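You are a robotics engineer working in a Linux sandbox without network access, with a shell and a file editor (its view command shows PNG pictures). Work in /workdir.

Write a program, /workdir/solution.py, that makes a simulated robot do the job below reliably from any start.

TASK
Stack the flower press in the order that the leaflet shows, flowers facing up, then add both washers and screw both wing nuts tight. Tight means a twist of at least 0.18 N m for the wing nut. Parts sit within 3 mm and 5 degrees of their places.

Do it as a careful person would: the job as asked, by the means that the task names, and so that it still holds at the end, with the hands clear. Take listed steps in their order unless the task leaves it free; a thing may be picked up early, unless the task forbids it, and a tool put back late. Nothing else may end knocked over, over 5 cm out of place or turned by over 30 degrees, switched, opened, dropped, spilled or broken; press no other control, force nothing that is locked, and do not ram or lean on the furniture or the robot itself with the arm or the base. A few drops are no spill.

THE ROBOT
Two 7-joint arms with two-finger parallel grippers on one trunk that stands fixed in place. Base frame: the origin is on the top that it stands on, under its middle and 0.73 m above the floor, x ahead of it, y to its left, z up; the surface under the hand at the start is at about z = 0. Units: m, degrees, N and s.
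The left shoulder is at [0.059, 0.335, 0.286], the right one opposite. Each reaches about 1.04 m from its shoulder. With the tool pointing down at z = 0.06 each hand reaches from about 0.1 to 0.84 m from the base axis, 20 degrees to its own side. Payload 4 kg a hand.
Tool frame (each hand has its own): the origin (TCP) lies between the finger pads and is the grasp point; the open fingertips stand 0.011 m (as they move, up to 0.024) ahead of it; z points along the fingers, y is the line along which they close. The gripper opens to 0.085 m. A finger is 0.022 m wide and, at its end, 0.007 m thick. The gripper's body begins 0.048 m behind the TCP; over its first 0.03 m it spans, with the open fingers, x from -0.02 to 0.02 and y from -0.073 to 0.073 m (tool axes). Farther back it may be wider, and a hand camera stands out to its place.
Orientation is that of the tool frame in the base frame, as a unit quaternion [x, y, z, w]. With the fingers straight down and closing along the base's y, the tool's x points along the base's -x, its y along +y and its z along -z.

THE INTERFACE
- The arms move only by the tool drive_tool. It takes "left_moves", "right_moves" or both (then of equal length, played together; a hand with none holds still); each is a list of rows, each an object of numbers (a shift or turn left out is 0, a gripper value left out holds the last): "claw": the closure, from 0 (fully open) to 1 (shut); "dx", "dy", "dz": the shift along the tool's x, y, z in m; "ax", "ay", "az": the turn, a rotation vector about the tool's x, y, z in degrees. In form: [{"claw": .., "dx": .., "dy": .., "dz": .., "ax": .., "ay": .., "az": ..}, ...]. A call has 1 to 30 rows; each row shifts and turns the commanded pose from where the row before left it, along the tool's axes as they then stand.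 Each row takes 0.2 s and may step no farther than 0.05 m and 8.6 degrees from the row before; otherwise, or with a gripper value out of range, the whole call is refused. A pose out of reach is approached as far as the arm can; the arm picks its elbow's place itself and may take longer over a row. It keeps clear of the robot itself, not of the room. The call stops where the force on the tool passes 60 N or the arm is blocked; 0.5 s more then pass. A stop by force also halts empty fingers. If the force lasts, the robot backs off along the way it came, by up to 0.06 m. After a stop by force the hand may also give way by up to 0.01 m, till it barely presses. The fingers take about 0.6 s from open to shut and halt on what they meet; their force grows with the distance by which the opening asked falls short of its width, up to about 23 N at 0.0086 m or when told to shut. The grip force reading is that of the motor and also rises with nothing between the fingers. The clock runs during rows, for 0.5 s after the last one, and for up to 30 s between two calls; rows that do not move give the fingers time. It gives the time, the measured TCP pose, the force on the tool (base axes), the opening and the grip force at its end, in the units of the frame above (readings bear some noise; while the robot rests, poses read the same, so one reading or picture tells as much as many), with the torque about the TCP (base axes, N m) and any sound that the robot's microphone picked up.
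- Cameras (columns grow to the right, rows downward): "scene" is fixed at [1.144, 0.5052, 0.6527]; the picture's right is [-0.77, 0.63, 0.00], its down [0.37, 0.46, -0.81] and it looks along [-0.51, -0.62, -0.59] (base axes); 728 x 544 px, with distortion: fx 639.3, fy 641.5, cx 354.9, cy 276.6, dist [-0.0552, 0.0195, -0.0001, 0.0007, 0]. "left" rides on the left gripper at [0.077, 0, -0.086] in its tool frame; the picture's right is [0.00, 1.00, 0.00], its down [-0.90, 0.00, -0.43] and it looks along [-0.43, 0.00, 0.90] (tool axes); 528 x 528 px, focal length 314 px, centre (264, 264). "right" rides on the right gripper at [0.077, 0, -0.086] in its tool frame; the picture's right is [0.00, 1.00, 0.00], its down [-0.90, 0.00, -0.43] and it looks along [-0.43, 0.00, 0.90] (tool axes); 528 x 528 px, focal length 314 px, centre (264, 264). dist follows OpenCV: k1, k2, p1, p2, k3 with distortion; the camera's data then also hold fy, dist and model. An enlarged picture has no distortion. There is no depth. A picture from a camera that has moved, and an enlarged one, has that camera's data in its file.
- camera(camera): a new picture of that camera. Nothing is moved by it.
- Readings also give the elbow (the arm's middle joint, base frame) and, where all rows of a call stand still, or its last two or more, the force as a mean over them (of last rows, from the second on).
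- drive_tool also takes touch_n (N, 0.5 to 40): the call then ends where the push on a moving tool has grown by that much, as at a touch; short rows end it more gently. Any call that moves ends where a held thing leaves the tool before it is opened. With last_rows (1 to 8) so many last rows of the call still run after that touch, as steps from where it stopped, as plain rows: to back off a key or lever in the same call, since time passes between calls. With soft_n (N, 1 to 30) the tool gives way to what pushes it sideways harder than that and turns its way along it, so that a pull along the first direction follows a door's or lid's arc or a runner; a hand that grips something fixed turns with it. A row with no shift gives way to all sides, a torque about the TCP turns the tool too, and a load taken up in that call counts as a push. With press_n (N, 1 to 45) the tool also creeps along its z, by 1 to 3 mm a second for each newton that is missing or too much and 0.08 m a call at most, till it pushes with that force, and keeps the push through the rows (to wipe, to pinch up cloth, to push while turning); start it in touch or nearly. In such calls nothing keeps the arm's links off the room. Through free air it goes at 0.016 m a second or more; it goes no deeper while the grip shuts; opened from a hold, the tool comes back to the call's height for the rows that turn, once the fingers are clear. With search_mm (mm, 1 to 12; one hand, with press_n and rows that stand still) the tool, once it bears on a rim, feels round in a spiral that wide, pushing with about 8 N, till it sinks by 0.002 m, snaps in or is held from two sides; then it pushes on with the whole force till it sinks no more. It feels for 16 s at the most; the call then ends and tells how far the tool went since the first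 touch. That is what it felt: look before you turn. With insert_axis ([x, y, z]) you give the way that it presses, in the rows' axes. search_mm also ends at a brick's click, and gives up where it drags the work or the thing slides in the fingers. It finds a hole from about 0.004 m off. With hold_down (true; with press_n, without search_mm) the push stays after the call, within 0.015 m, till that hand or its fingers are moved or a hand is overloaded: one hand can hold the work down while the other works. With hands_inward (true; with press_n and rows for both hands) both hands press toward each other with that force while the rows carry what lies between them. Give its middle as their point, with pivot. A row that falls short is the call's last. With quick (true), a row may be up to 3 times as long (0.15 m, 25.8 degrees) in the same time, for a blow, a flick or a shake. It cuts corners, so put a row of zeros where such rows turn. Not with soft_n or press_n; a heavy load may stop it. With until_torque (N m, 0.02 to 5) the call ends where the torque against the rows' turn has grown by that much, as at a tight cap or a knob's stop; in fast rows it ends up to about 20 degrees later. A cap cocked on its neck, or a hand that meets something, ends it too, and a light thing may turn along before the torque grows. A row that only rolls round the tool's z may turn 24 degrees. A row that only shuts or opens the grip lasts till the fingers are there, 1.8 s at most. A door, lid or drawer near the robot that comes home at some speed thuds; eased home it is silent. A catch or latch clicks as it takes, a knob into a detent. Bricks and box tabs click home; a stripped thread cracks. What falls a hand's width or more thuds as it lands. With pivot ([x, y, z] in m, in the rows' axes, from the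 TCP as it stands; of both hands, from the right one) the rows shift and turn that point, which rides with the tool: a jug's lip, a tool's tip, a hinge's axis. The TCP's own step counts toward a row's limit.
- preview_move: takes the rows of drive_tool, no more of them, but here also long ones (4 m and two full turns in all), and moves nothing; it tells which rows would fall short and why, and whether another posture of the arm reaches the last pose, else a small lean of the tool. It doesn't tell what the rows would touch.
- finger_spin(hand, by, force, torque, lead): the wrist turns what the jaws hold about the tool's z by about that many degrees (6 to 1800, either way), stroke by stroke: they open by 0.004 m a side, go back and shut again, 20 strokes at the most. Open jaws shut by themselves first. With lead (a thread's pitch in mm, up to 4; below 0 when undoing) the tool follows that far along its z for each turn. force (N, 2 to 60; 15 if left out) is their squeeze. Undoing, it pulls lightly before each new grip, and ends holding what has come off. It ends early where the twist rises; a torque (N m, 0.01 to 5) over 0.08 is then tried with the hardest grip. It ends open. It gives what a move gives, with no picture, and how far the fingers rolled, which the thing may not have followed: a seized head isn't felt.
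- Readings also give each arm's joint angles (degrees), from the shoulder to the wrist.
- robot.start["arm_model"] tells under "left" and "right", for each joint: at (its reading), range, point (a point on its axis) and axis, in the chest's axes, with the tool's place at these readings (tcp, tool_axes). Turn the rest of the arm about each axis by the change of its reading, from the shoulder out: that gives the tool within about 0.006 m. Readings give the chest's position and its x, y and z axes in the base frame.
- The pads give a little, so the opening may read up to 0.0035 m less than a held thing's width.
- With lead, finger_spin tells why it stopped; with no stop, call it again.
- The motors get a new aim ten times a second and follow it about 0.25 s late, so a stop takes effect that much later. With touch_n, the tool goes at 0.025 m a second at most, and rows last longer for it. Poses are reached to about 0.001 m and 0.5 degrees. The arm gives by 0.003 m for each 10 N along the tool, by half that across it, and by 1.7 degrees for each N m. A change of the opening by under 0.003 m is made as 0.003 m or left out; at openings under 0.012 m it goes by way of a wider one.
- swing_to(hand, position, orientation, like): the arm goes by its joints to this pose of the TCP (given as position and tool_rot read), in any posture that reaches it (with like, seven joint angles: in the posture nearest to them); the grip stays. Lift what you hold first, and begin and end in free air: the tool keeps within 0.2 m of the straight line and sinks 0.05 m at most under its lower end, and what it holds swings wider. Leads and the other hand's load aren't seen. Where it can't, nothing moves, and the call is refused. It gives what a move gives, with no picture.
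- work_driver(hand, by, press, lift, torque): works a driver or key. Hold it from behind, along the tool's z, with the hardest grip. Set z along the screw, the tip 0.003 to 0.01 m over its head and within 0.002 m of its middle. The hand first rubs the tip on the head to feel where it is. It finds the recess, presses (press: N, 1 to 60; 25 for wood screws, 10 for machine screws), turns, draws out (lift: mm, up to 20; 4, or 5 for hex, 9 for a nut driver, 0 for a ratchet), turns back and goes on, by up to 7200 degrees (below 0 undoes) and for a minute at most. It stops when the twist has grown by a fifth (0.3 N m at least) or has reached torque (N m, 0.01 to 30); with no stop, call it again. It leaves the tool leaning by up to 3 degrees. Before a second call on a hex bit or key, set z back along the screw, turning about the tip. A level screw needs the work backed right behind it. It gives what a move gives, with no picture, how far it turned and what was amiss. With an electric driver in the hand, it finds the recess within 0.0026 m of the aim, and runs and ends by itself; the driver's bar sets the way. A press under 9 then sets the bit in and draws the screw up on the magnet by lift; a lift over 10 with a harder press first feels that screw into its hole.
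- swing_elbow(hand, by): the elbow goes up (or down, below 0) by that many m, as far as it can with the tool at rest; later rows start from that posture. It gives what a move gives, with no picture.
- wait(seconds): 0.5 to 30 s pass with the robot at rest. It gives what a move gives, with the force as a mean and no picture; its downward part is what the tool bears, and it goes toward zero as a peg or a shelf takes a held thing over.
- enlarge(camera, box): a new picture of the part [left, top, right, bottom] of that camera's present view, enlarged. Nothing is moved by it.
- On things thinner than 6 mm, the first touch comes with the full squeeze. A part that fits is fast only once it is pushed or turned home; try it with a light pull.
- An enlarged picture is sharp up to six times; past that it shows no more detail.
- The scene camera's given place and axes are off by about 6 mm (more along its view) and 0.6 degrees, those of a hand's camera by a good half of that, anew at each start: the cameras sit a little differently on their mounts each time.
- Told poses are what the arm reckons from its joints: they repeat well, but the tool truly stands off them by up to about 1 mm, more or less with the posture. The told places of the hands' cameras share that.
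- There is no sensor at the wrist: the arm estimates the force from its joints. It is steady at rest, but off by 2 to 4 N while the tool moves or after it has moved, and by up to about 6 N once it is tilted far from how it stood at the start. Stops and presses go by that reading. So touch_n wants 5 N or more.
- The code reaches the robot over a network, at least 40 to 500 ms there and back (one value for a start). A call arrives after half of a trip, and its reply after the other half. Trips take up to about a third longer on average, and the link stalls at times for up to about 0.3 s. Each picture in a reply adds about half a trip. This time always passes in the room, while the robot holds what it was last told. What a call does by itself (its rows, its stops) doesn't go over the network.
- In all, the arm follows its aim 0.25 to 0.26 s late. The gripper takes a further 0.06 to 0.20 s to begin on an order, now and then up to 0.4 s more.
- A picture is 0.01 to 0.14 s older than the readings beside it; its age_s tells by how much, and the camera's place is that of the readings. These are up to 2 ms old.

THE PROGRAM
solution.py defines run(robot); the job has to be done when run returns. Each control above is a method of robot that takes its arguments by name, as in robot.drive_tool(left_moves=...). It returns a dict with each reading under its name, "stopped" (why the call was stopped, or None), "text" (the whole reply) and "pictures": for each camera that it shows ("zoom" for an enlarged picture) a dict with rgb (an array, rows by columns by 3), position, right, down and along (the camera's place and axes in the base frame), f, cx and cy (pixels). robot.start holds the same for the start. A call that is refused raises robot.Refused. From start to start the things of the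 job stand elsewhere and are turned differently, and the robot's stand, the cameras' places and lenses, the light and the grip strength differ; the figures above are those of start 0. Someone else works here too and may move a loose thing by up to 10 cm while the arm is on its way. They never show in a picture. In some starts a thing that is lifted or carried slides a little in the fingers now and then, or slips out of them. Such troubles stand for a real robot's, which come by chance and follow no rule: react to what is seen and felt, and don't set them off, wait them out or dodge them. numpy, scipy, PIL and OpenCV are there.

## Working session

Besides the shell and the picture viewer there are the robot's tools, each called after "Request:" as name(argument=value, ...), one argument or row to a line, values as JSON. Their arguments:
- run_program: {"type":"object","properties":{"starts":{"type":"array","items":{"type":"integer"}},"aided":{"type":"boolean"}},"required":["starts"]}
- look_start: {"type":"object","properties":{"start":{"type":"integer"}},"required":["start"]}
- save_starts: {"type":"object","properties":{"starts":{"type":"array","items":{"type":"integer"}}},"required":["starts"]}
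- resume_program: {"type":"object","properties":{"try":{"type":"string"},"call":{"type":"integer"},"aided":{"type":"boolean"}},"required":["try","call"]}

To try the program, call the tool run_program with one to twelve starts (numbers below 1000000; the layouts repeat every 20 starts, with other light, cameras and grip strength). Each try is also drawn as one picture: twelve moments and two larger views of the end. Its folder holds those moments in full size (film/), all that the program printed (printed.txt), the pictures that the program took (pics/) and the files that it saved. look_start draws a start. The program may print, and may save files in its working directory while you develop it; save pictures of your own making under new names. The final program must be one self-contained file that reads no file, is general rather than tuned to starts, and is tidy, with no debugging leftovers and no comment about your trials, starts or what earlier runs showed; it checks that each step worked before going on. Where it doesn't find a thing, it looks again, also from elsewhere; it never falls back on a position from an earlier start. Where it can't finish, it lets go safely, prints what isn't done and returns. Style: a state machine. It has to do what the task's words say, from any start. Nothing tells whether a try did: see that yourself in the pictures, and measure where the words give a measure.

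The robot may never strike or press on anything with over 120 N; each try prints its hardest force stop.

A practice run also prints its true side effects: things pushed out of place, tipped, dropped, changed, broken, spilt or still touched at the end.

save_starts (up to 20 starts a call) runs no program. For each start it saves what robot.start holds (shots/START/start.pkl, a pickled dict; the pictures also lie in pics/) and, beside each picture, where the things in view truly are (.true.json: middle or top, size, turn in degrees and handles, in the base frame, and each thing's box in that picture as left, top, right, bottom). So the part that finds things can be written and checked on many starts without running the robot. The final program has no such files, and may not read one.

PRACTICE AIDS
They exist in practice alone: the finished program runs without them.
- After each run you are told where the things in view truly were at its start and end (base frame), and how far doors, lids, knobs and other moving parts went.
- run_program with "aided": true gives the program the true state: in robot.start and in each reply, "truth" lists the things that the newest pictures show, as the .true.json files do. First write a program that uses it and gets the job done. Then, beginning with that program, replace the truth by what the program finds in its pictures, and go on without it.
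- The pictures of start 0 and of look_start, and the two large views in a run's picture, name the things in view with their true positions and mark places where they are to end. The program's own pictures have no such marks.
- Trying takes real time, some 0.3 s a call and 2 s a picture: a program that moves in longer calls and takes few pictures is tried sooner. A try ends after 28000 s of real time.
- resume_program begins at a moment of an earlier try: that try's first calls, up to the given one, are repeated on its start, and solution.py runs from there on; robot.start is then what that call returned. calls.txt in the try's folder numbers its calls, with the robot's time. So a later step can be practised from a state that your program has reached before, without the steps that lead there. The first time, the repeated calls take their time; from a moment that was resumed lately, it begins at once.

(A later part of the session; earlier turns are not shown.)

View /workdir/v/sc0.png

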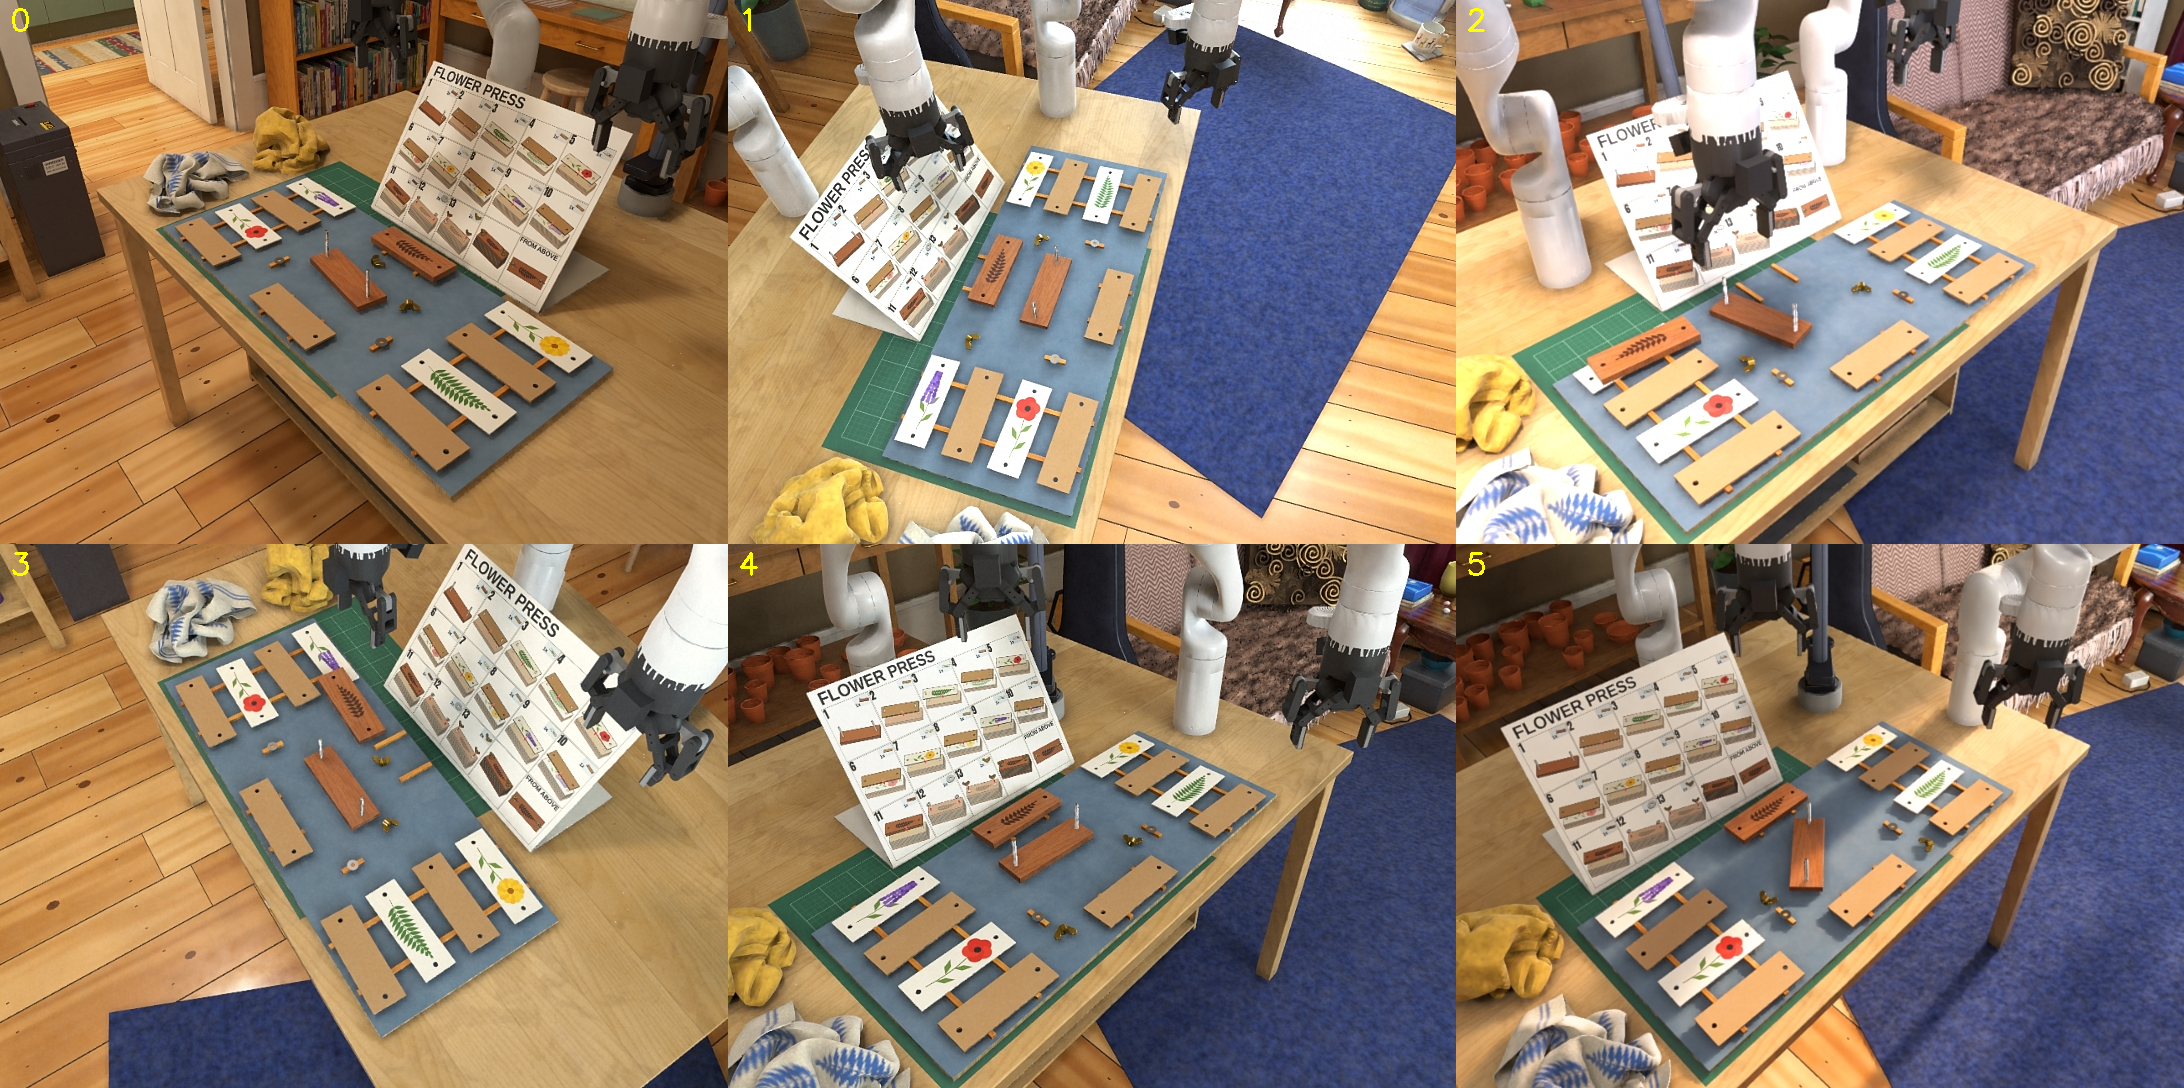

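View /workdir/v/sc1.png

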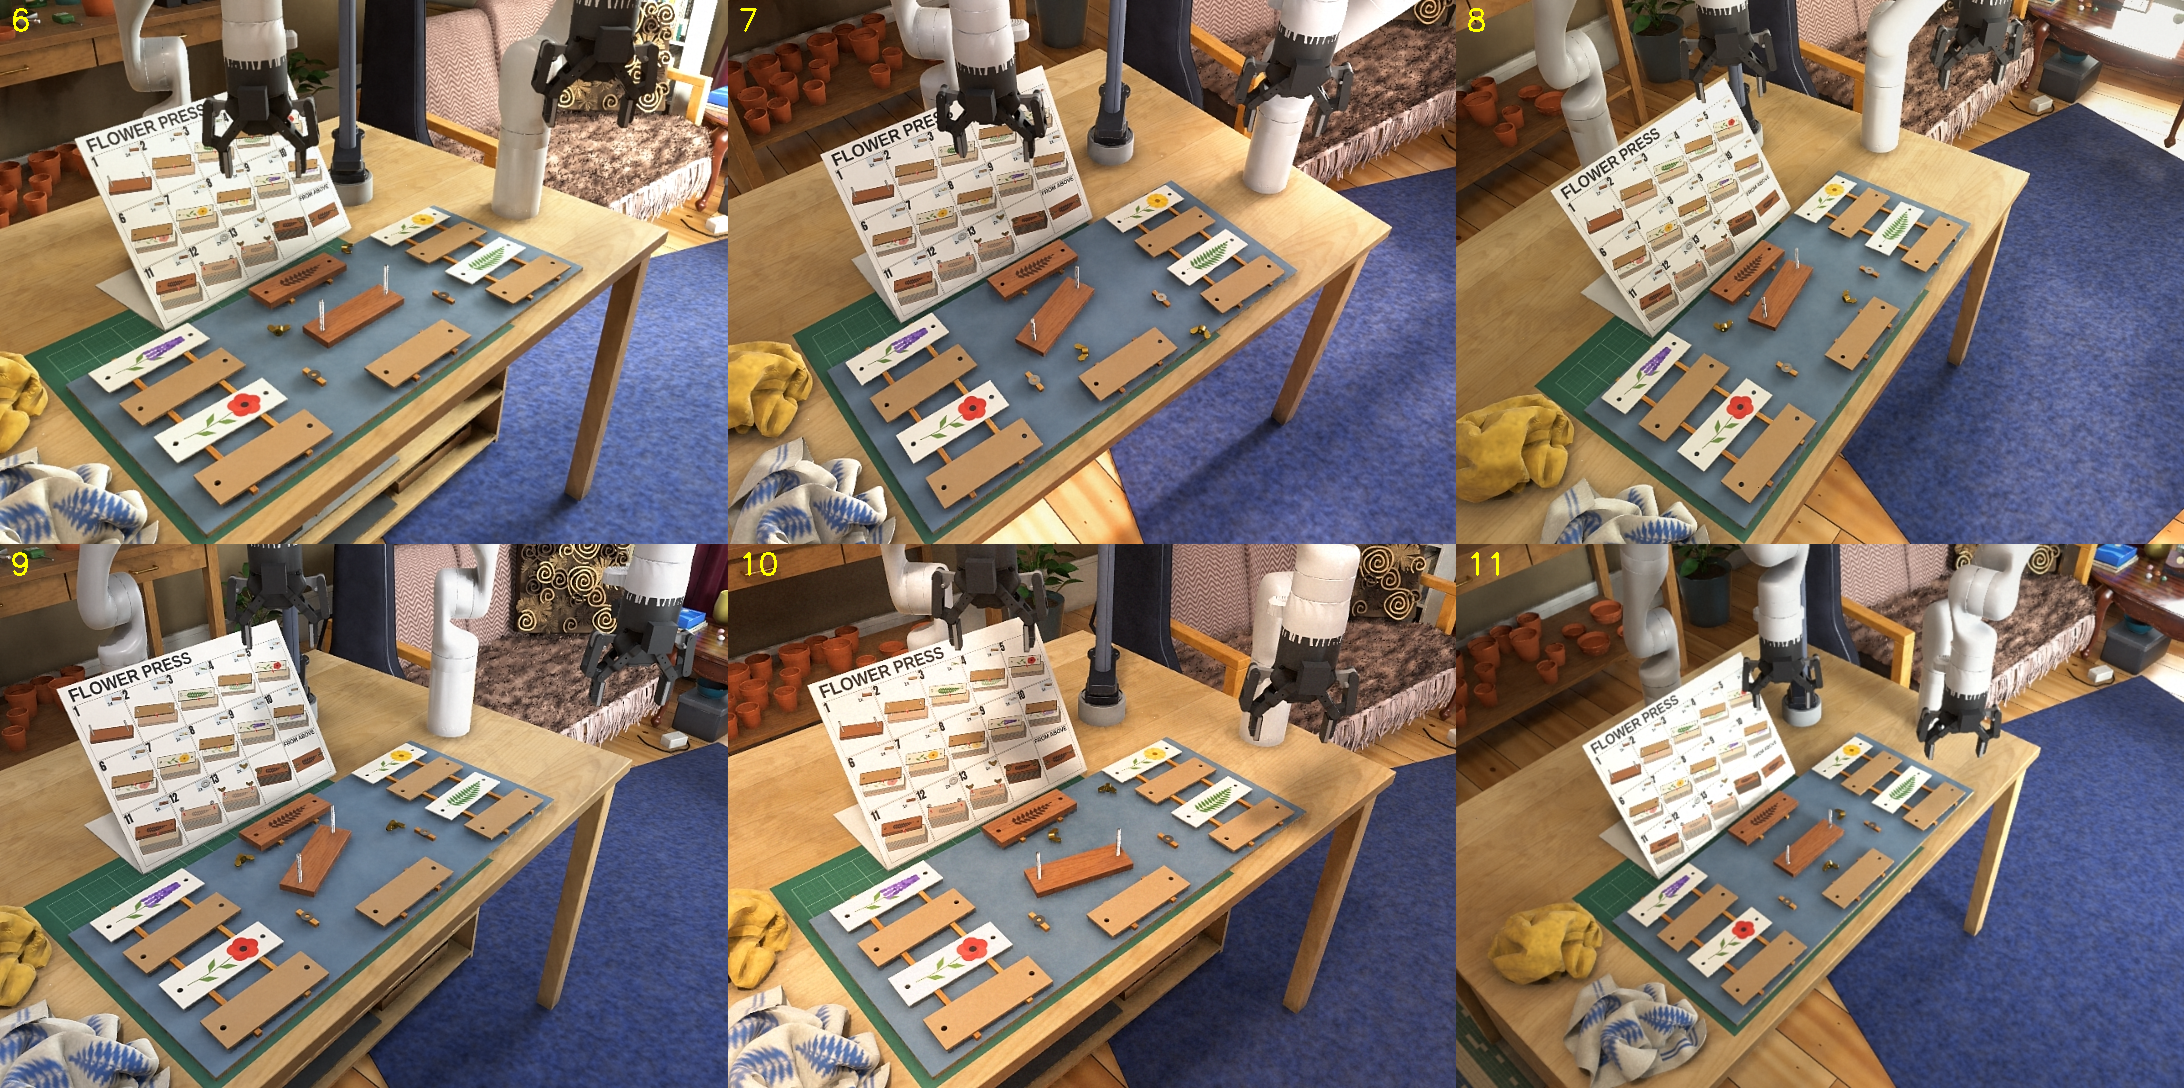

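View /workdir/v/sc2.png

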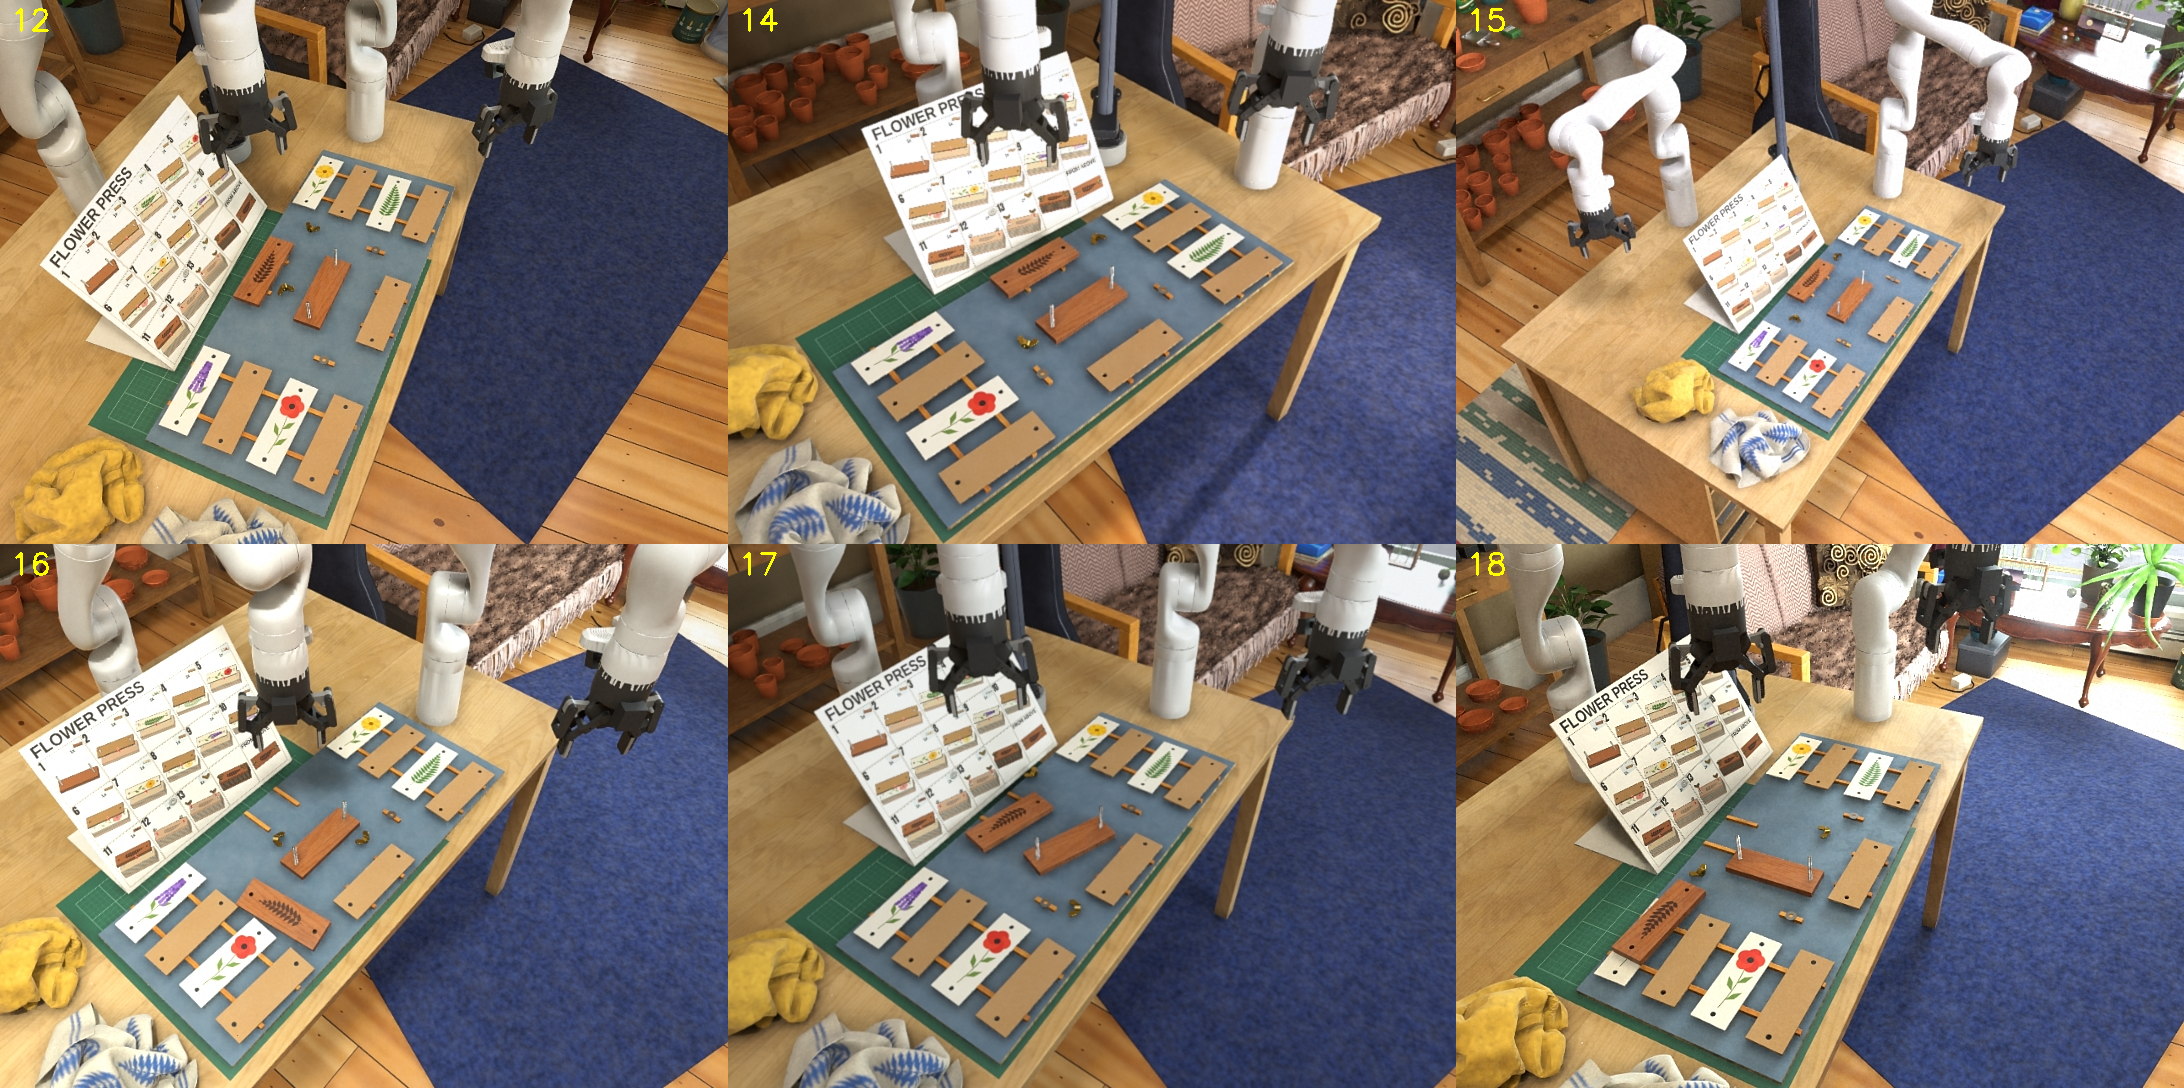

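```bash
cd /workdir; cat > summ.py <<'E'
import json,glob,pickle,sys,numpy as np
for i in map(int,sys.argv[1:]):
    th={}
    try: s=pickle.load(open(f'shots/{i}/start.pkl','rb'))
    except: continue
    for c in ['scene','left','right']:
        for x in json.load(open(f'shots/{i}/pics/000_{c}.true.json'))['things']:
            th[(x['name'],tuple(x.get('centre',[0])))]=x
    th=list(th.values())
    f=[x for x in th if x['name']=='fern blotter'][0]; p=[x for x in th if x['name']=='poppy blotter'][0]
    u=np.array(f['centre'][:2])-np.array(p['centre'][:2]); u/=np.linalg.norm(u); v=np.array([u[1],-u[0]])
    o=(np.array(f['centre'][:2])+np.array(p['centre'][:2]))/2-v*0.0425
    a=np.degrees(np.arctan2(u[1],u[0]))
    print('---',i,'board',o.round(3),round(a),'L',s['left_position'],'R',s['right_position'],'cam',s['pictures']['scene']['position'])
    for x in th:
        if 'size' not in x: print('    ??',x); continue
        d=np.array(x['centre'][:2])-o
        if ('spacer' in x['name'] or 'blotter' in x['name'] or 'washer' in x['name']) and x['tilt']==0 and x['foot_top_z'][0]==0.015: continue
        if 'board' in x['name']: continue
        print('    ',x['name'],x['centre'],'rel',round(d@v,3),round(d@u,3),'yaw',x['yaw'],'rel',round((x['yaw']-a+180)%360-180),'tilt',x['tilt'],x['foot_top_z'])
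E
python3 summ.py $(seq 0 19)
```

```text
--- 0 board [ 0.624 -0.15 ] 90 L [0.4307, 0.161, 0.302] R [0.4688, -0.2748, 0.3069] cam [1.144  0.5052 0.6527]
     press base [0.627, -0.17, 0.041] rel 0.002 -0.02 yaw -98.0 rel 172 tilt 0 [0.008, 0.074]
     press lid [0.497, -0.15, 0.021] rel -0.128 0.0 yaw 90.0 rel 0 tilt 0 [0.015, 0.027]
     wing nut [0.555, -0.177, 0.015] rel -0.07 -0.027 yaw -103.0 rel 167 tilt 90 [0.008, 0.022]
     wing nut [0.596, -0.05, 0.015] rel -0.029 0.1 yaw 139.0 rel 49 tilt 90 [0.008, 0.022]
     flower press leaflet [0.342, -0.125, 0.133] rel -0.283 0.025 yaw 89.0 rel -1 tilt 0 [0.0, 0.265]
--- 1 board [0.548 0.053] 135 L [0.4826, 0.4008, 0.2689] R [0.4529, -0.0785, 0.3165] cam [ 1.0793 -0.156   0.9224]
     press base [0.548, 0.053, 0.041] rel 0.0 0.0 yaw 135.0 rel 0 tilt 0 [0.008, 0.074]
     press lid [0.46, -0.015, 0.021] rel -0.11 0.014 yaw 134.0 rel -1 tilt 0 [0.015, 0.027]
     wing nut [0.579, -0.119, 0.015] rel -0.1 -0.144 yaw 120.0 rel -15 tilt 90 [0.008, 0.022]
     wing nut [0.432, 0.098, 0.015] rel -0.05 0.114 yaw 96.0 rel -39 tilt 90 [0.008, 0.022]
     flower press leaflet [0.314, -0.117, 0.133] rel -0.286 0.045 yaw 133.0 rel -2 tilt 0 [0.0, 0.265]
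--- 2 board [ 0.475 -0.1  ] 90 L [0.4283, 0.167, 0.3312] R [0.5294, -0.2942, 0.2665] cam [ 1.0641 -0.6773  0.6875]
     press base [0.417, -0.176, 0.041] rel -0.058 -0.076 yaw -165.0 rel 105 tilt 0 [0.008, 0.074]
     press lid [0.356, -0.349, 0.024] rel -0.119 -0.249 yaw -96.0 rel 174 tilt 0 [0.017, 0.03]
     wing nut [0.48, -0.254, 0.015] rel 0.005 -0.154 yaw -24.0 rel -114 tilt 90 [0.008, 0.022]
     wing nut [0.473, 0.0, 0.015] rel -0.002 0.1 yaw 45.0 rel -45 tilt 90 [0.008, 0.022]
--- 3 board [ 0.625 -0.15 ] 90 L [0.4341, 0.1507, 0.3551] R [0.5222, -0.2592, 0.2503] cam [0.9104 0.3379 0.9271]
     press base [0.625, -0.15, 0.041] rel 0.0 0.0 yaw 90.0 rel 0 tilt 0 [0.008, 0.074]
     lavender blotter [0.498, -0.42, 0.019] rel -0.127 -0.27 yaw 92.0 rel 2 tilt 3 [0.013, 0.025]
     press lid [0.519, -0.29, 0.019] rel -0.106 -0.14 yaw -92.0 rel 178 tilt 3 [0.008, 0.029]
     wing nut [0.535, -0.159, 0.015] rel -0.09 -0.009 yaw -21.0 rel -111 tilt 90 [0.003, 0.026]
     wing nut [0.595, -0.046, 0.015] rel -0.03 0.104 yaw -167.0 rel 103 tilt 90 [0.003, 0.026]
--- 4 board [0.477 0.053] 135 L [0.5205, 0.4131, 0.2516] R [0.3734, -0.049, 0.3497] cam [1.2698 0.0338 0.7323]
     press base [0.467, 0.013, 0.041] rel -0.035 -0.021 yaw 131.0 rel -4 tilt 0 [0.008, 0.074]
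     press lid [0.387, -0.037, 0.021] rel -0.127 -0.0 yaw 135.0 rel 0 tilt 0 [0.015, 0.027]
     wing nut [0.645, 0.038, 0.015] rel 0.108 -0.129 yaw 109.0 rel -26 tilt 90 [0.008, 0.022]
     wing nut [0.45, 0.155, 0.015] rel 0.053 0.091 yaw -112.0 rel 113 tilt 90 [0.008, 0.022]
     flower press leaflet [0.276, -0.151, 0.133] rel -0.286 -0.002 yaw 134.0 rel -1 tilt 0 [0.0, 0.265]
--- 5 board [ 0.477 -0.018] 135 L [0.4647, 0.2806, 0.2762] R [0.366, -0.0877, 0.3428] cam [ 1.201  -0.0348  0.8079]
     press base [0.485, -0.034, 0.041] rel -0.006 -0.017 yaw -3.0 rel -138 tilt 0 [0.008, 0.074]
     press lid [0.387, -0.108, 0.021] rel -0.127 -0.0 yaw 135.0 rel 0 tilt 0 [0.015, 0.027]
     wing nut [0.581, -0.101, 0.015] rel 0.015 -0.132 yaw -123.0 rel 102 tilt 90 [0.008, 0.022]
     wing nut [0.468, 0.175, 0.015] rel 0.13 0.143 yaw 20.0 rel -115 tilt 90 [0.008, 0.022]
     flower press leaflet [0.35, -0.301, 0.133] rel -0.29 -0.11 yaw 132.0 rel -3 tilt 0 [0.0, 0.265]
--- 6 board [0.442 0.018] 135 L [0.445, 0.3118, 0.321] R [0.4483, -0.1005, 0.2533] cam [1.2986 0.0228 0.6172]
     press base [0.442, 0.018, 0.041] rel 0.0 0.0 yaw 135.0 rel 0 tilt 0 [0.008, 0.074]
     press lid [0.352, -0.073, 0.021] rel -0.128 -0.001 yaw 135.0 rel 0 tilt 0 [0.015, 0.027]
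     wing nut [0.477, -0.093, 0.015] rel -0.054 -0.103 yaw -88.0 rel 137 tilt 90 [0.008, 0.022]
     wing nut [0.241, 0.003, 0.015] rel -0.153 0.132 yaw 173.0 rel 38 tilt 90 [0.008, 0.022]
--- 7 board [ 0.477 -0.018] 135 L [0.381, 0.2591, 0.3478] R [0.4382, -0.1396, 0.3126] cam [1.1693 0.0548 0.8614]
     press base [0.483, -0.055, 0.041] rel -0.022 -0.03 yaw 155.0 rel 20 tilt 0 [0.008, 0.074]
     press lid [0.387, -0.108, 0.021] rel -0.127 -0.0 yaw 135.0 rel 0 tilt 0 [0.015, 0.027]
     wing nut [0.553, -0.004, 0.015] rel 0.064 -0.044 yaw 20.0 rel -115 tilt 90 [0.008, 0.022]
     wing nut [0.492, 0.187, 0.015] rel 0.156 0.134 yaw 72.0 rel -63 tilt 90 [0.008, 0.022]
     flower press leaflet [0.303, -0.234, 0.133] rel -0.276 -0.03 yaw 135.0 rel 0 tilt 0 [0.0, 0.265]
--- 8 board [0.548 0.053] 135 L [0.3983, 0.3701, 0.3419] R [0.3749, -0.028, 0.3497] cam [ 1.249  -0.0576  0.8249]
     press base [0.522, 0.017, 0.041] rel -0.044 -0.007 yaw 145.0 rel 10 tilt 0 [0.008, 0.074]
     press lid [0.458, -0.037, 0.021] rel -0.127 0.0 yaw 135.0 rel 0 tilt 0 [0.015, 0.027]
     wing nut [0.576, -0.096, 0.015] rel -0.085 -0.125 yaw -87.0 rel 138 tilt 90 [0.008, 0.022]
     wing nut [0.554, 0.136, 0.015] rel 0.063 0.054 yaw -158.0 rel 67 tilt 90 [0.008, 0.022]
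     flower press leaflet [0.354, -0.141, 0.133] rel -0.274 0.0 yaw 135.0 rel 0 tilt 0 [0.0, 0.265]
--- 9 board [0.513 0.088] 135 L [0.4978, 0.4951, 0.2675] R [0.3767, 0.0043, 0.3139] cam [1.3476 0.0689 0.6619]
     press base [0.522, 0.049, 0.041] rel -0.021 -0.034 yaw -23.0 rel -158 tilt 0 [0.008, 0.074]
     press lid [0.422, -0.002, 0.021] rel -0.128 0.001 yaw 135.0 rel 0 tilt 0 [0.015, 0.027]
     wing nut [0.518, -0.066, 0.015] rel -0.105 -0.112 yaw 128.0 rel -7 tilt 90 [0.008, 0.022]
     wing nut [0.439, 0.178, 0.015] rel 0.011 0.116 yaw 106.0 rel -29 tilt 90 [0.008, 0.022]
     flower press leaflet [0.319, -0.133, 0.133] rel -0.293 -0.019 yaw 133.0 rel -2 tilt 0 [0.0, 0.265]
--- 10 board [ 0.477 -0.018] 135 L [0.4758, 0.263, 0.252] R [0.4379, -0.1391, 0.3525] cam [1.2866 0.0194 0.7228]
     press base [0.506, -0.02, 0.041] rel 0.019 -0.022 yaw -62.0 rel 163 tilt 0 [0.008, 0.074]
     press lid [0.387, -0.108, 0.021] rel -0.127 -0.0 yaw 135.0 rel 0 tilt 0 [0.015, 0.027]
     wing nut [0.426, -0.065, 0.015] rel -0.069 0.003 yaw -165.0 rel 60 tilt 90 [0.008, 0.022]
     wing nut [0.29, 0.019, 0.015] rel -0.106 0.158 yaw 84.0 rel -51 tilt 90 [0.008, 0.022]
     flower press leaflet [0.298, -0.237, 0.133] rel -0.281 -0.028 yaw 135.0 rel 0 tilt 0 [0.0, 0.265]
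--- 11 board [ 0.477 -0.018] 135 L [0.4826, 0.2499, 0.2528] R [0.3718, -0.0577, 0.3012] cam [ 1.4559 -0.0975  1.0535]
     press base [0.477, -0.018, 0.041] rel 0.0 0.0 yaw 135.0 rel 0 tilt 0 [0.008, 0.074]
     press lid [0.387, -0.108, 0.021] rel -0.127 -0.0 yaw 135.0 rel 0 tilt 0 [0.015, 0.027]
     wing nut [0.532, 0.019, 0.015] rel 0.065 -0.013 yaw 99.0 rel -36 tilt 90 [0.008, 0.022]
     wing nut [0.384, 0.056, 0.015] rel -0.013 0.118 yaw 6.0 rel -129 tilt 90 [0.008, 0.022]
     flower press leaflet [0.312, -0.246, 0.133] rel -0.278 -0.045 yaw 136.0 rel 1 tilt 0 [0.0, 0.265]
--- 12 board [0.477 0.053] 135 L [0.471, 0.4138, 0.2645] R [0.3761, -0.0151, 0.3118] cam [ 1.0396 -0.1315  0.9054]
     press base [0.477, 0.053, 0.041] rel 0.0 -0.0 yaw 135.0 rel 0 tilt 0 [0.008, 0.074]
     press lid [0.387, -0.037, 0.021] rel -0.127 -0.0 yaw 135.0 rel 0 tilt 0 [0.015, 0.027]
     wing nut [0.442, -0.014, 0.015] rel -0.072 -0.023 yaw 87.0 rel -48 tilt 90 [0.008, 0.022]
     wing nut [0.315, 0.091, 0.015] rel -0.088 0.141 yaw -142.0 rel 83 tilt 90 [0.008, 0.022]
     flower press leaflet [0.303, -0.188, 0.133] rel -0.293 -0.047 yaw 138.0 rel 3 tilt 0 [0.0, 0.265]
--- 14 board [ 0.477 -0.018] 135 L [0.3828, 0.2543, 0.313] R [0.4451, -0.1144, 0.2972] cam [1.1947 0.0189 0.8194]
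     press base [0.477, -0.018, 0.041] rel 0.0 0.0 yaw 135.0 rel 0 tilt 0 [0.008, 0.074]
     press lid [0.387, -0.108, 0.021] rel -0.127 -0.0 yaw 135.0 rel 0 tilt 0 [0.015, 0.027]
     wing nut [0.554, -0.102, 0.015] rel -0.005 -0.114 yaw -99.0 rel 126 tilt 90 [0.008, 0.022]
     wing nut [0.298, 0.0, 0.015] rel -0.114 0.139 yaw 134.0 rel -1 tilt 90 [0.008, 0.022]
     flower press leaflet [0.237, -0.192, 0.133] rel -0.293 0.047 yaw 133.0 rel -2 tilt 0 [0.0, 0.265]
--- 15 board [0.513 0.088] 135 L [0.4295, 0.4576, 0.3113] R [0.5002, -0.5076, 0.3138] cam [ 1.721  -0.2971  1.4314]
     press base [0.513, 0.088, 0.041] rel 0.0 -0.0 yaw 135.0 rel 0 tilt 0 [0.008, 0.074]
     press lid [0.422, -0.002, 0.021] rel -0.128 0.001 yaw 135.0 rel 0 tilt 0 [0.015, 0.027]
     wing nut [0.546, -0.072, 0.015] rel -0.09 -0.136 yaw 59.0 rel -76 tilt 90 [0.008, 0.022]
     wing nut [0.341, 0.093, 0.015] rel -0.118 0.125 yaw 133.0 rel -2 tilt 90 [0.008, 0.022]
    ?? {'name': 'yellow t-shirt', 'centre': [0.719, -0.409, 0.033], 'corners': [[0.673, -0.322, 0.002], [0.63, -0.455, 0.003], [0.763, -0.492, 0.049], [0.785, -0.33, 0.002]], 'top_z': 0.111, 'own_corners': [[0.673, -0.431, 0.001], [0.723, -0.388, 0.001], [0.766, -0.336, 0.001], [0.7, -0.481, 0.001]], 'lies_open': 0.18, 'neck': [0.747, -0.376, 0.04], 'box': [256, 273, 393, 401]}
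--- 16 board [0.407 0.053] 135 L [0.4576, 0.4689, 0.2801] R [0.3759, 0.015, 0.2492] cam [1.0409 0.0596 0.892 ]
     press base [0.407, 0.053, 0.041] rel 0.0 -0.0 yaw 135.0 rel 0 tilt 0 [0.008, 0.074]
     press lid [0.551, -0.019, 0.02] rel 0.051 -0.153 yaw -127.0 rel 98 tilt 13 [0.008, 0.032]
     wing nut [0.391, -0.025, 0.015] rel -0.066 -0.044 yaw 169.0 rel 34 tilt 90 [0.008, 0.022]
     wing nut [0.403, 0.132, 0.015] rel 0.053 0.059 yaw -41.0 rel -176 tilt 90 [0.008, 0.022]
     flower press leaflet [0.264, -0.212, 0.133] rel -0.288 -0.086 yaw 135.0 rel 0 tilt 0 [0.0, 0.265]
--- 17 board [0.442 0.018] 135 L [0.4714, 0.4203, 0.2572] R [0.4514, -0.0868, 0.3154] cam [ 1.1799 -0.0922  0.7873]
     press base [0.461, 0.025, 0.041] rel 0.018 -0.008 yaw -66.0 rel 159 tilt 0 [0.008, 0.074]
     press lid [0.386, -0.072, 0.021] rel -0.103 -0.024 yaw -58.0 rel 167 tilt 0 [0.015, 0.027]
     wing nut [0.598, 0.008, 0.015] rel 0.103 -0.117 yaw -12.0 rel -147 tilt 90 [0.008, 0.022]
     wing nut [0.25, -0.014, 0.015] rel -0.158 0.113 yaw -43.0 rel -178 tilt 90 [0.008, 0.022]
     flower press leaflet [0.232, -0.164, 0.133] rel -0.277 0.02 yaw 134.0 rel -1 tilt 0 [0.0, 0.265]
--- 18 board [ 0.477 -0.018] 135 L [0.476, 0.2629, 0.3577] R [0.4484, -0.1002, 0.3159] cam [ 1.2178 -0.2497  0.7228]
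     press base [0.511, -0.064, 0.041] rel -0.008 -0.057 yaw 46.0 rel -89 tilt 0 [0.008, 0.074]
     press lid [0.556, -0.264, 0.024] rel -0.118 -0.23 yaw -49.0 rel 176 tilt 0 [0.017, 0.03]
     wing nut [0.462, -0.184, 0.015] rel -0.128 -0.107 yaw -62.0 rel 163 tilt 90 [0.008, 0.022]
     wing nut [0.445, 0.053, 0.015] rel 0.028 0.073 yaw -10.0 rel -145 tilt 90 [0.008, 0.022]
--- 19 board [ 0.407 -0.018] 135 L [0.4681, 0.2755, 0.2577] R [0.4524, -0.0832, 0.3532] cam [ 1.2345 -0.0354  0.671 ]
     press base [0.407, -0.018, 0.041] rel 0.0 0.0 yaw 135.0 rel 0 tilt 0 [0.008, 0.074]
     press lid [0.329, -0.08, 0.021] rel -0.099 0.011 yaw -32.0 rel -167 tilt 0 [0.015, 0.027]
     wing nut [0.462, -0.183, 0.015] rel -0.078 -0.156 yaw 168.0 rel 33 tilt 90 [0.008, 0.022]
     wing nut [0.407, 0.189, 0.015] rel 0.146 0.146 yaw 16.0 rel -119 tilt 90 [0.008, 0.022]
```

```bash
cd /workdir; cat > solution.py <<'E'
import numpy as np, cv2, time
def run(robot):
    print([m for m in dir(robot) if not m.startswith('_')])
    print(robot.start.keys())
    print(robot.start.get('truth'))
    for cam,box in [('scene',[365,55,640,320]),('scene',[380,75,520,215]),('scene',[500,100,640,240]),('scene',[370,170,560,320]),('scene',[300,220,430,320]),('scene',[360,285,440,360]),('right',[270,230,450,360]),('right',[310,230,370,280]),('right',[405,260,465,345])]:
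        t=time.time()
        r=robot.enlarge(camera=cam,box=box)
        p=r['pictures']['zoom']
        print(cam,box,{a:(b if a!='rgb' else b.shape) for a,b in p.items()},r.get('clock'),time.time()-t)
    print(r['text'])
    r=robot.camera(camera='left')
    print(r['text'],r.keys())
    r=robot.drive_tool(right_moves=[{'dz':0.01}])
    print(r['text'],r.keys(),r['pictures'].keys())
    r=robot.preview_move(right_moves=[{'dz':0.1},{'az':180}])
    print(r['text'],r.keys())
E
```

```text
(no output)
```

Request:
run_program(
  starts=[0],
  aided=true,
)

```text
start 0: the program ran to its end; ended at 7 s after 12 calls; force stops 0; side effects: none; picture: runs/002_start0/film.png
truly, at the start (base frame, m): press base middle [0.627, -0.17, 0.041], turned -98.0 degrees; cardboard spacer middle [0.752, -0.42, 0.017], turned 88.0 degrees; fern blotter middle [0.667, 0.12, 0.016], turned 91.0 degrees; cardboard spacer middle [0.582, 0.12, 0.017], turned 89.0 degrees; poppy blotter middle [0.667, -0.42, 0.016], turned 88.0 degrees; cardboard spacer middle [0.582, -0.42, 0.017], turned 91.0 degrees; marigold blotter middle [0.497, 0.12, 0.016], turned 89.0 degrees; cardboard spacer middle [0.752, 0.12, 0.017], turned 88.0 degrees; lavender blotter middle [0.497, -0.42, 0.016], turned 91.0 degrees; cardboard spacer middle [0.752, -0.15, 0.017], turned 89.0 degrees; press lid middle [0.497, -0.15, 0.021], turned 90.0 degrees; washer middle [0.685, -0.285, 0.016], turned 90.0 degrees; washer middle [0.685, -0.015, 0.016], turned 90.0 degrees; wing nut middle [0.555, -0.177, 0.015], turned -103.0 degrees; wing nut middle [0.596, -0.05, 0.015], turned 139.0 degrees; flower press leaflet middle [0.342, -0.125, 0.133], turned 89.0 degrees
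truly, at the end (base frame, m): press base middle [0.627, -0.17, 0.041], turned -98.0 degrees; cardboard spacer middle [0.752, -0.42, 0.017], turned 88.0 degrees; fern blotter middle [0.667, 0.12, 0.016], turned 91.0 degrees; cardboard spacer middle [0.582, 0.12, 0.017], turned 89.0 degrees; poppy blotter middle [0.667, -0.42, 0.016], turned 88.0 degrees; cardboard spacer middle [0.582, -0.42, 0.017], turned 91.0 degrees; marigold blotter middle [0.497, 0.12, 0.016], turned 89.0 degrees; cardboard spacer middle [0.752, 0.12, 0.017], turned 88.0 degrees; lavender blotter middle [0.497, -0.42, 0.016], turned 91.0 degrees; cardboard spacer middle [0.752, -0.15, 0.017], turned 89.0 degrees; press lid middle [0.497, -0.15, 0.021], turned 90.0 degrees; washer middle [0.685, -0.285, 0.016], turned 90.0 degrees; washer middle [0.685, -0.015, 0.016], turned 90.0 degrees; wing nut middle [0.555, -0.177, 0.015], turned -103.0 degrees; wing nut middle [0.596, -0.05, 0.015], turned 139.0 degrees; flower press leaflet middle [0.342, -0.125, 0.133], turned 89.0 degrees
0.5899]), 'f': 4635.0, 'cx': 36.5, 'cy': -61.0, 'age_s': 0.043, 'rgb': (543, 728, 3)} None 0.9858970642089844
right [270, 230, 450, 360] {'position': array([ 0.3927, -0.2755,  0.3934]), 'right': array([-0.0019,  1.    ,  0.0018]), 'down': array([9.022e-01, 9.000e-04, 4.312e-01]), 'along': array([ 0.4312,  0.0024, -0.9022]), 'f': 920.8, 'cx': -17.6, 'cy': 173.1, 'age_s': 0.025, 'rgb': (528, 528, 3)} None 0.8952014446258545
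right [310, 230, 370, 280] {'position': array([ 0.3927, -0.2755,  0.3934]), 'right': array([-0.0019,  1.    ,  0.0018]), 'down': array([9.022e-01, 9.000e-04, 4.312e-01]), 'along': array([ 0.4312,  0.0024, -0.9022]), 'f': 2762.4, 'cx': -404.8, 'cy': 343.2, 'age_s': 0.031, 'rgb': (528, 528, 3)} None 0.8746078014373779
right [405, 260, 465, 345] {'position': array([ 0.3927, -0.2755,  0.3934]), 'right': array([-0.0019,  1.    ,  0.0018]), 'down': array([9.022e-01, 9.000e-04, 4.312e-01]), 'along': array([ 0.4312,  0.0024, -0.9022]), 'f': 1949.9, 'cx': -798.2, 'cy': 24.8, 'age_s': 0.036, 'rgb': (528, 528, 3)} None 0.8606455326080322
6.21 times; it has an f, cx and cy of its own
taken dict_keys(['stopped', 'text', 'taken', 'truth', 'pictures'])
clock: 6.3
left_position: [0.4307, 0.161, 0.3019]
left_tool_rot: [0.0, 1.0, 0.0, 0.0]
left_ft_force: [-0.1, -0.1, 0.3]
left_torque: [0.01, -0.01, -0.01]
left_gripper_width: 0.0851
left_grip_force: 0.0
left_joint angles: [-7.7, 19.6, -44.3, 89.7, 13.9, 76.5, 141.8]
left_elbow: [0.1951, 0.3549, 0.6839]
right_position: [0.4685, -0.2743, 0.2968]
right_tool_rot: [-0.001, 1.0, 0.0, 0.0]
right_ft_force: [0.2, -0.8, -0.1]
right_torque: [0.01, 0.21, -0.15]
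right_gripper_width: 0.0851
right_grip_force: 0.0
right_joint angles: [-39.0, 36.4, -80.8, 89.1, 36.0, 85.3, 137.1]
right_elbow: [0.2431, -0.4918, 0.628]
right joints allow a turn about the tool's z of: [350.0, -60.0]
chest position: [-0.0001, -0.0002, 0.2856]
chest axes: [[1.0, 0.0, 0.0], [0.0, 1.0, 0.0], [0.0, 0.0, 1.0]] dict_keys(['stopped', 'text', 'clock', 'left_position', 'left_tool_rot', 'left_ft_force', 'left_torque', 'left_gripper_width', 'left_grip_force', 'left_joint angles', 'left_elbow', 'right_position', 'right_tool_rot', 'right_ft_force', 'right_torque', 'right_gripper_width', 'right_grip_force', 'right_joint angles', 'right_elbow', "right joints allow a turn about the tool's z of", 'chest position', 'chest axes', 'truth', 'pictures']) dict_keys([])
every row is in reach dict_keys(['stopped', 'text', 'every row is in reach', 'truth', 'pictures'])
```

```bash
cd /workdir; ls runs/002_start0 runs/002_start0/pics; cat runs/002_start0/calls.txt; head -c 1500 runs/002_start0/printed.txt; grep -a "^scene" runs/002_start0/printed.txt | cut -c1-30,180-400
cat > mont.py <<'E'
import sys,cv2,numpy as np
def mont(files,out,cols=3,size=None,label=True):
    ims=[]
    for f in files:
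        im=cv2.imread(f) if isinstance(f,str) else f
        if size: 
            s=size/max(im.shape[:2]); im=cv2.resize(im,None,fx=s,fy=s,interpolation=cv2.INTER_AREA if s<1 else cv2.INTER_CUBIC)
        if label and isinstance(f,str): cv2.putText(im,f.split('/')[-1][:-4],(5,18),0,0.55,(0,255,255),2)
        ims.append(im)
    h=max(i.shape[0] for i in ims); w=max(i.shape[1] for i in ims)
    cols=min(cols,len(ims)); rows=(len(ims)+cols-1)//cols
    M=np.zeros((rows*h,cols*w,3),np.uint8)
    for k,i in enumerate(ims): M[k//cols*h:k//cols*h+i.shape[0],k%cols*w:k%cols*w+i.shape[1]]=i
    cv2.imwrite(out,M)
if __name__=='__main__':
    mont(sys.argv[4:],sys.argv[1],int(sys.argv[2]),int(sys.argv[3]) or None)
E
python3 mont.py v/a.png 2 0 $(ls runs/002_start0/pics/*zoom*.png | head -4); python3 mont.py v/b.png 3 600 $(ls runs/002_start0/pics/*zoom*.png | tail -5)
```

```text
runs/002_start0:
calls.txt
film
film.png
pics
printed.txt
solution.py

runs/002_start0/pics:
000_left.json
000_left.png
000_right.json
000_right.png
000_scene.json
000_scene.png
001_zoom.json
001_zoom.png
002_zoom.json
002_zoom.png
003_zoom.json
003_zoom.png
004_zoom.json
004_zoom.png
005_zoom.json
005_zoom.png
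006_zoom.json
006_zoom.png
007_zoom.json
007_zoom.png
008_zoom.json
008_zoom.png
009_zoom.json
009_zoom.png
010_left.json
010_left.png
1 0.2 s enlarge
2 0.8 s enlarge
3 1.3 s enlarge
4 1.8 s enlarge
5 2.4 s enlarge
6 2.9 s enlarge
7 3.4 s enlarge
8 4.0 s enlarge
9 4.5 s enlarge
10 5.0 s camera
11 6.3 s drive_tool
12 6.6 s preview_move
['Refused', 'start']
dict_keys(['stopped', 'text', 'clock', 'left_position', 'left_tool_rot', 'left_ft_force', 'left_torque', 'left_gripper_width', 'left_grip_force', 'left_joint angles', 'left_elbow', 'right_position', 'right_tool_rot', 'right_ft_force', 'right_torque', 'right_gripper_width', 'right_grip_force', 'right_joint angles', 'right_elbow', 'chest position', 'chest axes', 'truth', 'pictures', 'arm_model'])
[{'name': 'press base', 'centre': [0.627, -0.17, 0.041], 'size': [0.16, 0.055, 0.066], 'yaw': -98.0, 'tilt': 0, 'foot_top_z': [0.008, 0.074]}, {'name': 'cardboard spacer', 'centre': [0.752, -0.42, 0.017], 'size': [0.16, 0.055, 0.004], 'yaw': 88.0, 'tilt': 0, 'foot_top_z': [0.015, 0.019]}, {'name': 'fern blotter', 'centre': [0.667, 0.12, 0.016], 'size': [0.16, 0.055, 0.002], 'yaw': 91.0, 'tilt': 0, 'foot_top_z': [0.015, 0.018]}, {'name': 'cardboard spacer', 'centre': [0.582, 0.12, 0.017], 'size': [0.16, 0.055, 0.004], 'yaw': 89.0, 'tilt': 0, 'foot_top_z': [0.015, 0.019]}, {'name': 'poppy blotter', 'centre': [0.667, -0.42, 0.016], 'size': [0.16, 0.055, 0.002], 'yaw': 88.0, 'tilt': 0, 'foot_top_z': [0.015, 0.018]}, {'name': 'cardboard spacer', 'centre': [0.582, -0.42, 0.017], 'size': [0.16, 0.055, 0.004], 'yaw': 91.0, 'tilt': 0, 'foot_top_z': [0.015, 0.019]}, {'name': 'marigold blotter', 'centre': [0.497, 0.12, 0.016], 'size': [0.16, 0.055, 0.002], 'yaw': 89.0, 'tilt': 0, 'foot_top_z': [0.015, 0.018]}, {'name': 'cardboard spacer', 'centre':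 [0.752, 0.12, 0.017], 'sizescene [365, 55, 640, 320] {'po.5115, -0.6248, -0.5899]), 'f': 1295.0, 'cx': 60.6, 'cy': 454.2, 'age_s': 0.017, 'rgb': (543, 728, 3)} None 1.1052141189575195
scene [380, 75, 520, 215] {'po.5115, -0.6248, -0.5899]), 'f': 2458.2, 'cx': -4.3, 'cy': 778.9, 'age_s': 0.032, 'rgb': (543, 728, 3)} None 1.2091801166534424
scene [500, 100, 640, 240] {'p0.5115, -0.6248, -0.5899]), 'f': 2448.0, 'cx': -467.6, 'cy': 682.6, 'age_s': 0.017, 'rgb': (543, 728, 3)} None 1.160790205001831
scene [370, 170, 560, 320] {'p0.5115, -0.6248, -0.5899]), 'f': 2307.2, 'cx': -35.8, 'cy': 385.6, 'age_s': 0.033, 'rgb': (543, 728, 3)} None 1.106327772140503
scene [300, 220, 430, 320] {'p0.5115, -0.6248, -0.5899]), 'f': 3479.2, 'cx': 308.8, 'cy': 307.2, 'age_s': 0.038, 'rgb': (543, 728, 3)} None 1.048189401626587
scene [360, 285, 440, 360] {'p0.5115, -0.6248, -0.5899]), 'f': 4635.0, 'cx': 36.5, 'cy': -61.0, 'age_s': 0.043, 'rgb': (543, 728, 3)} None 0.9858970642089844
```

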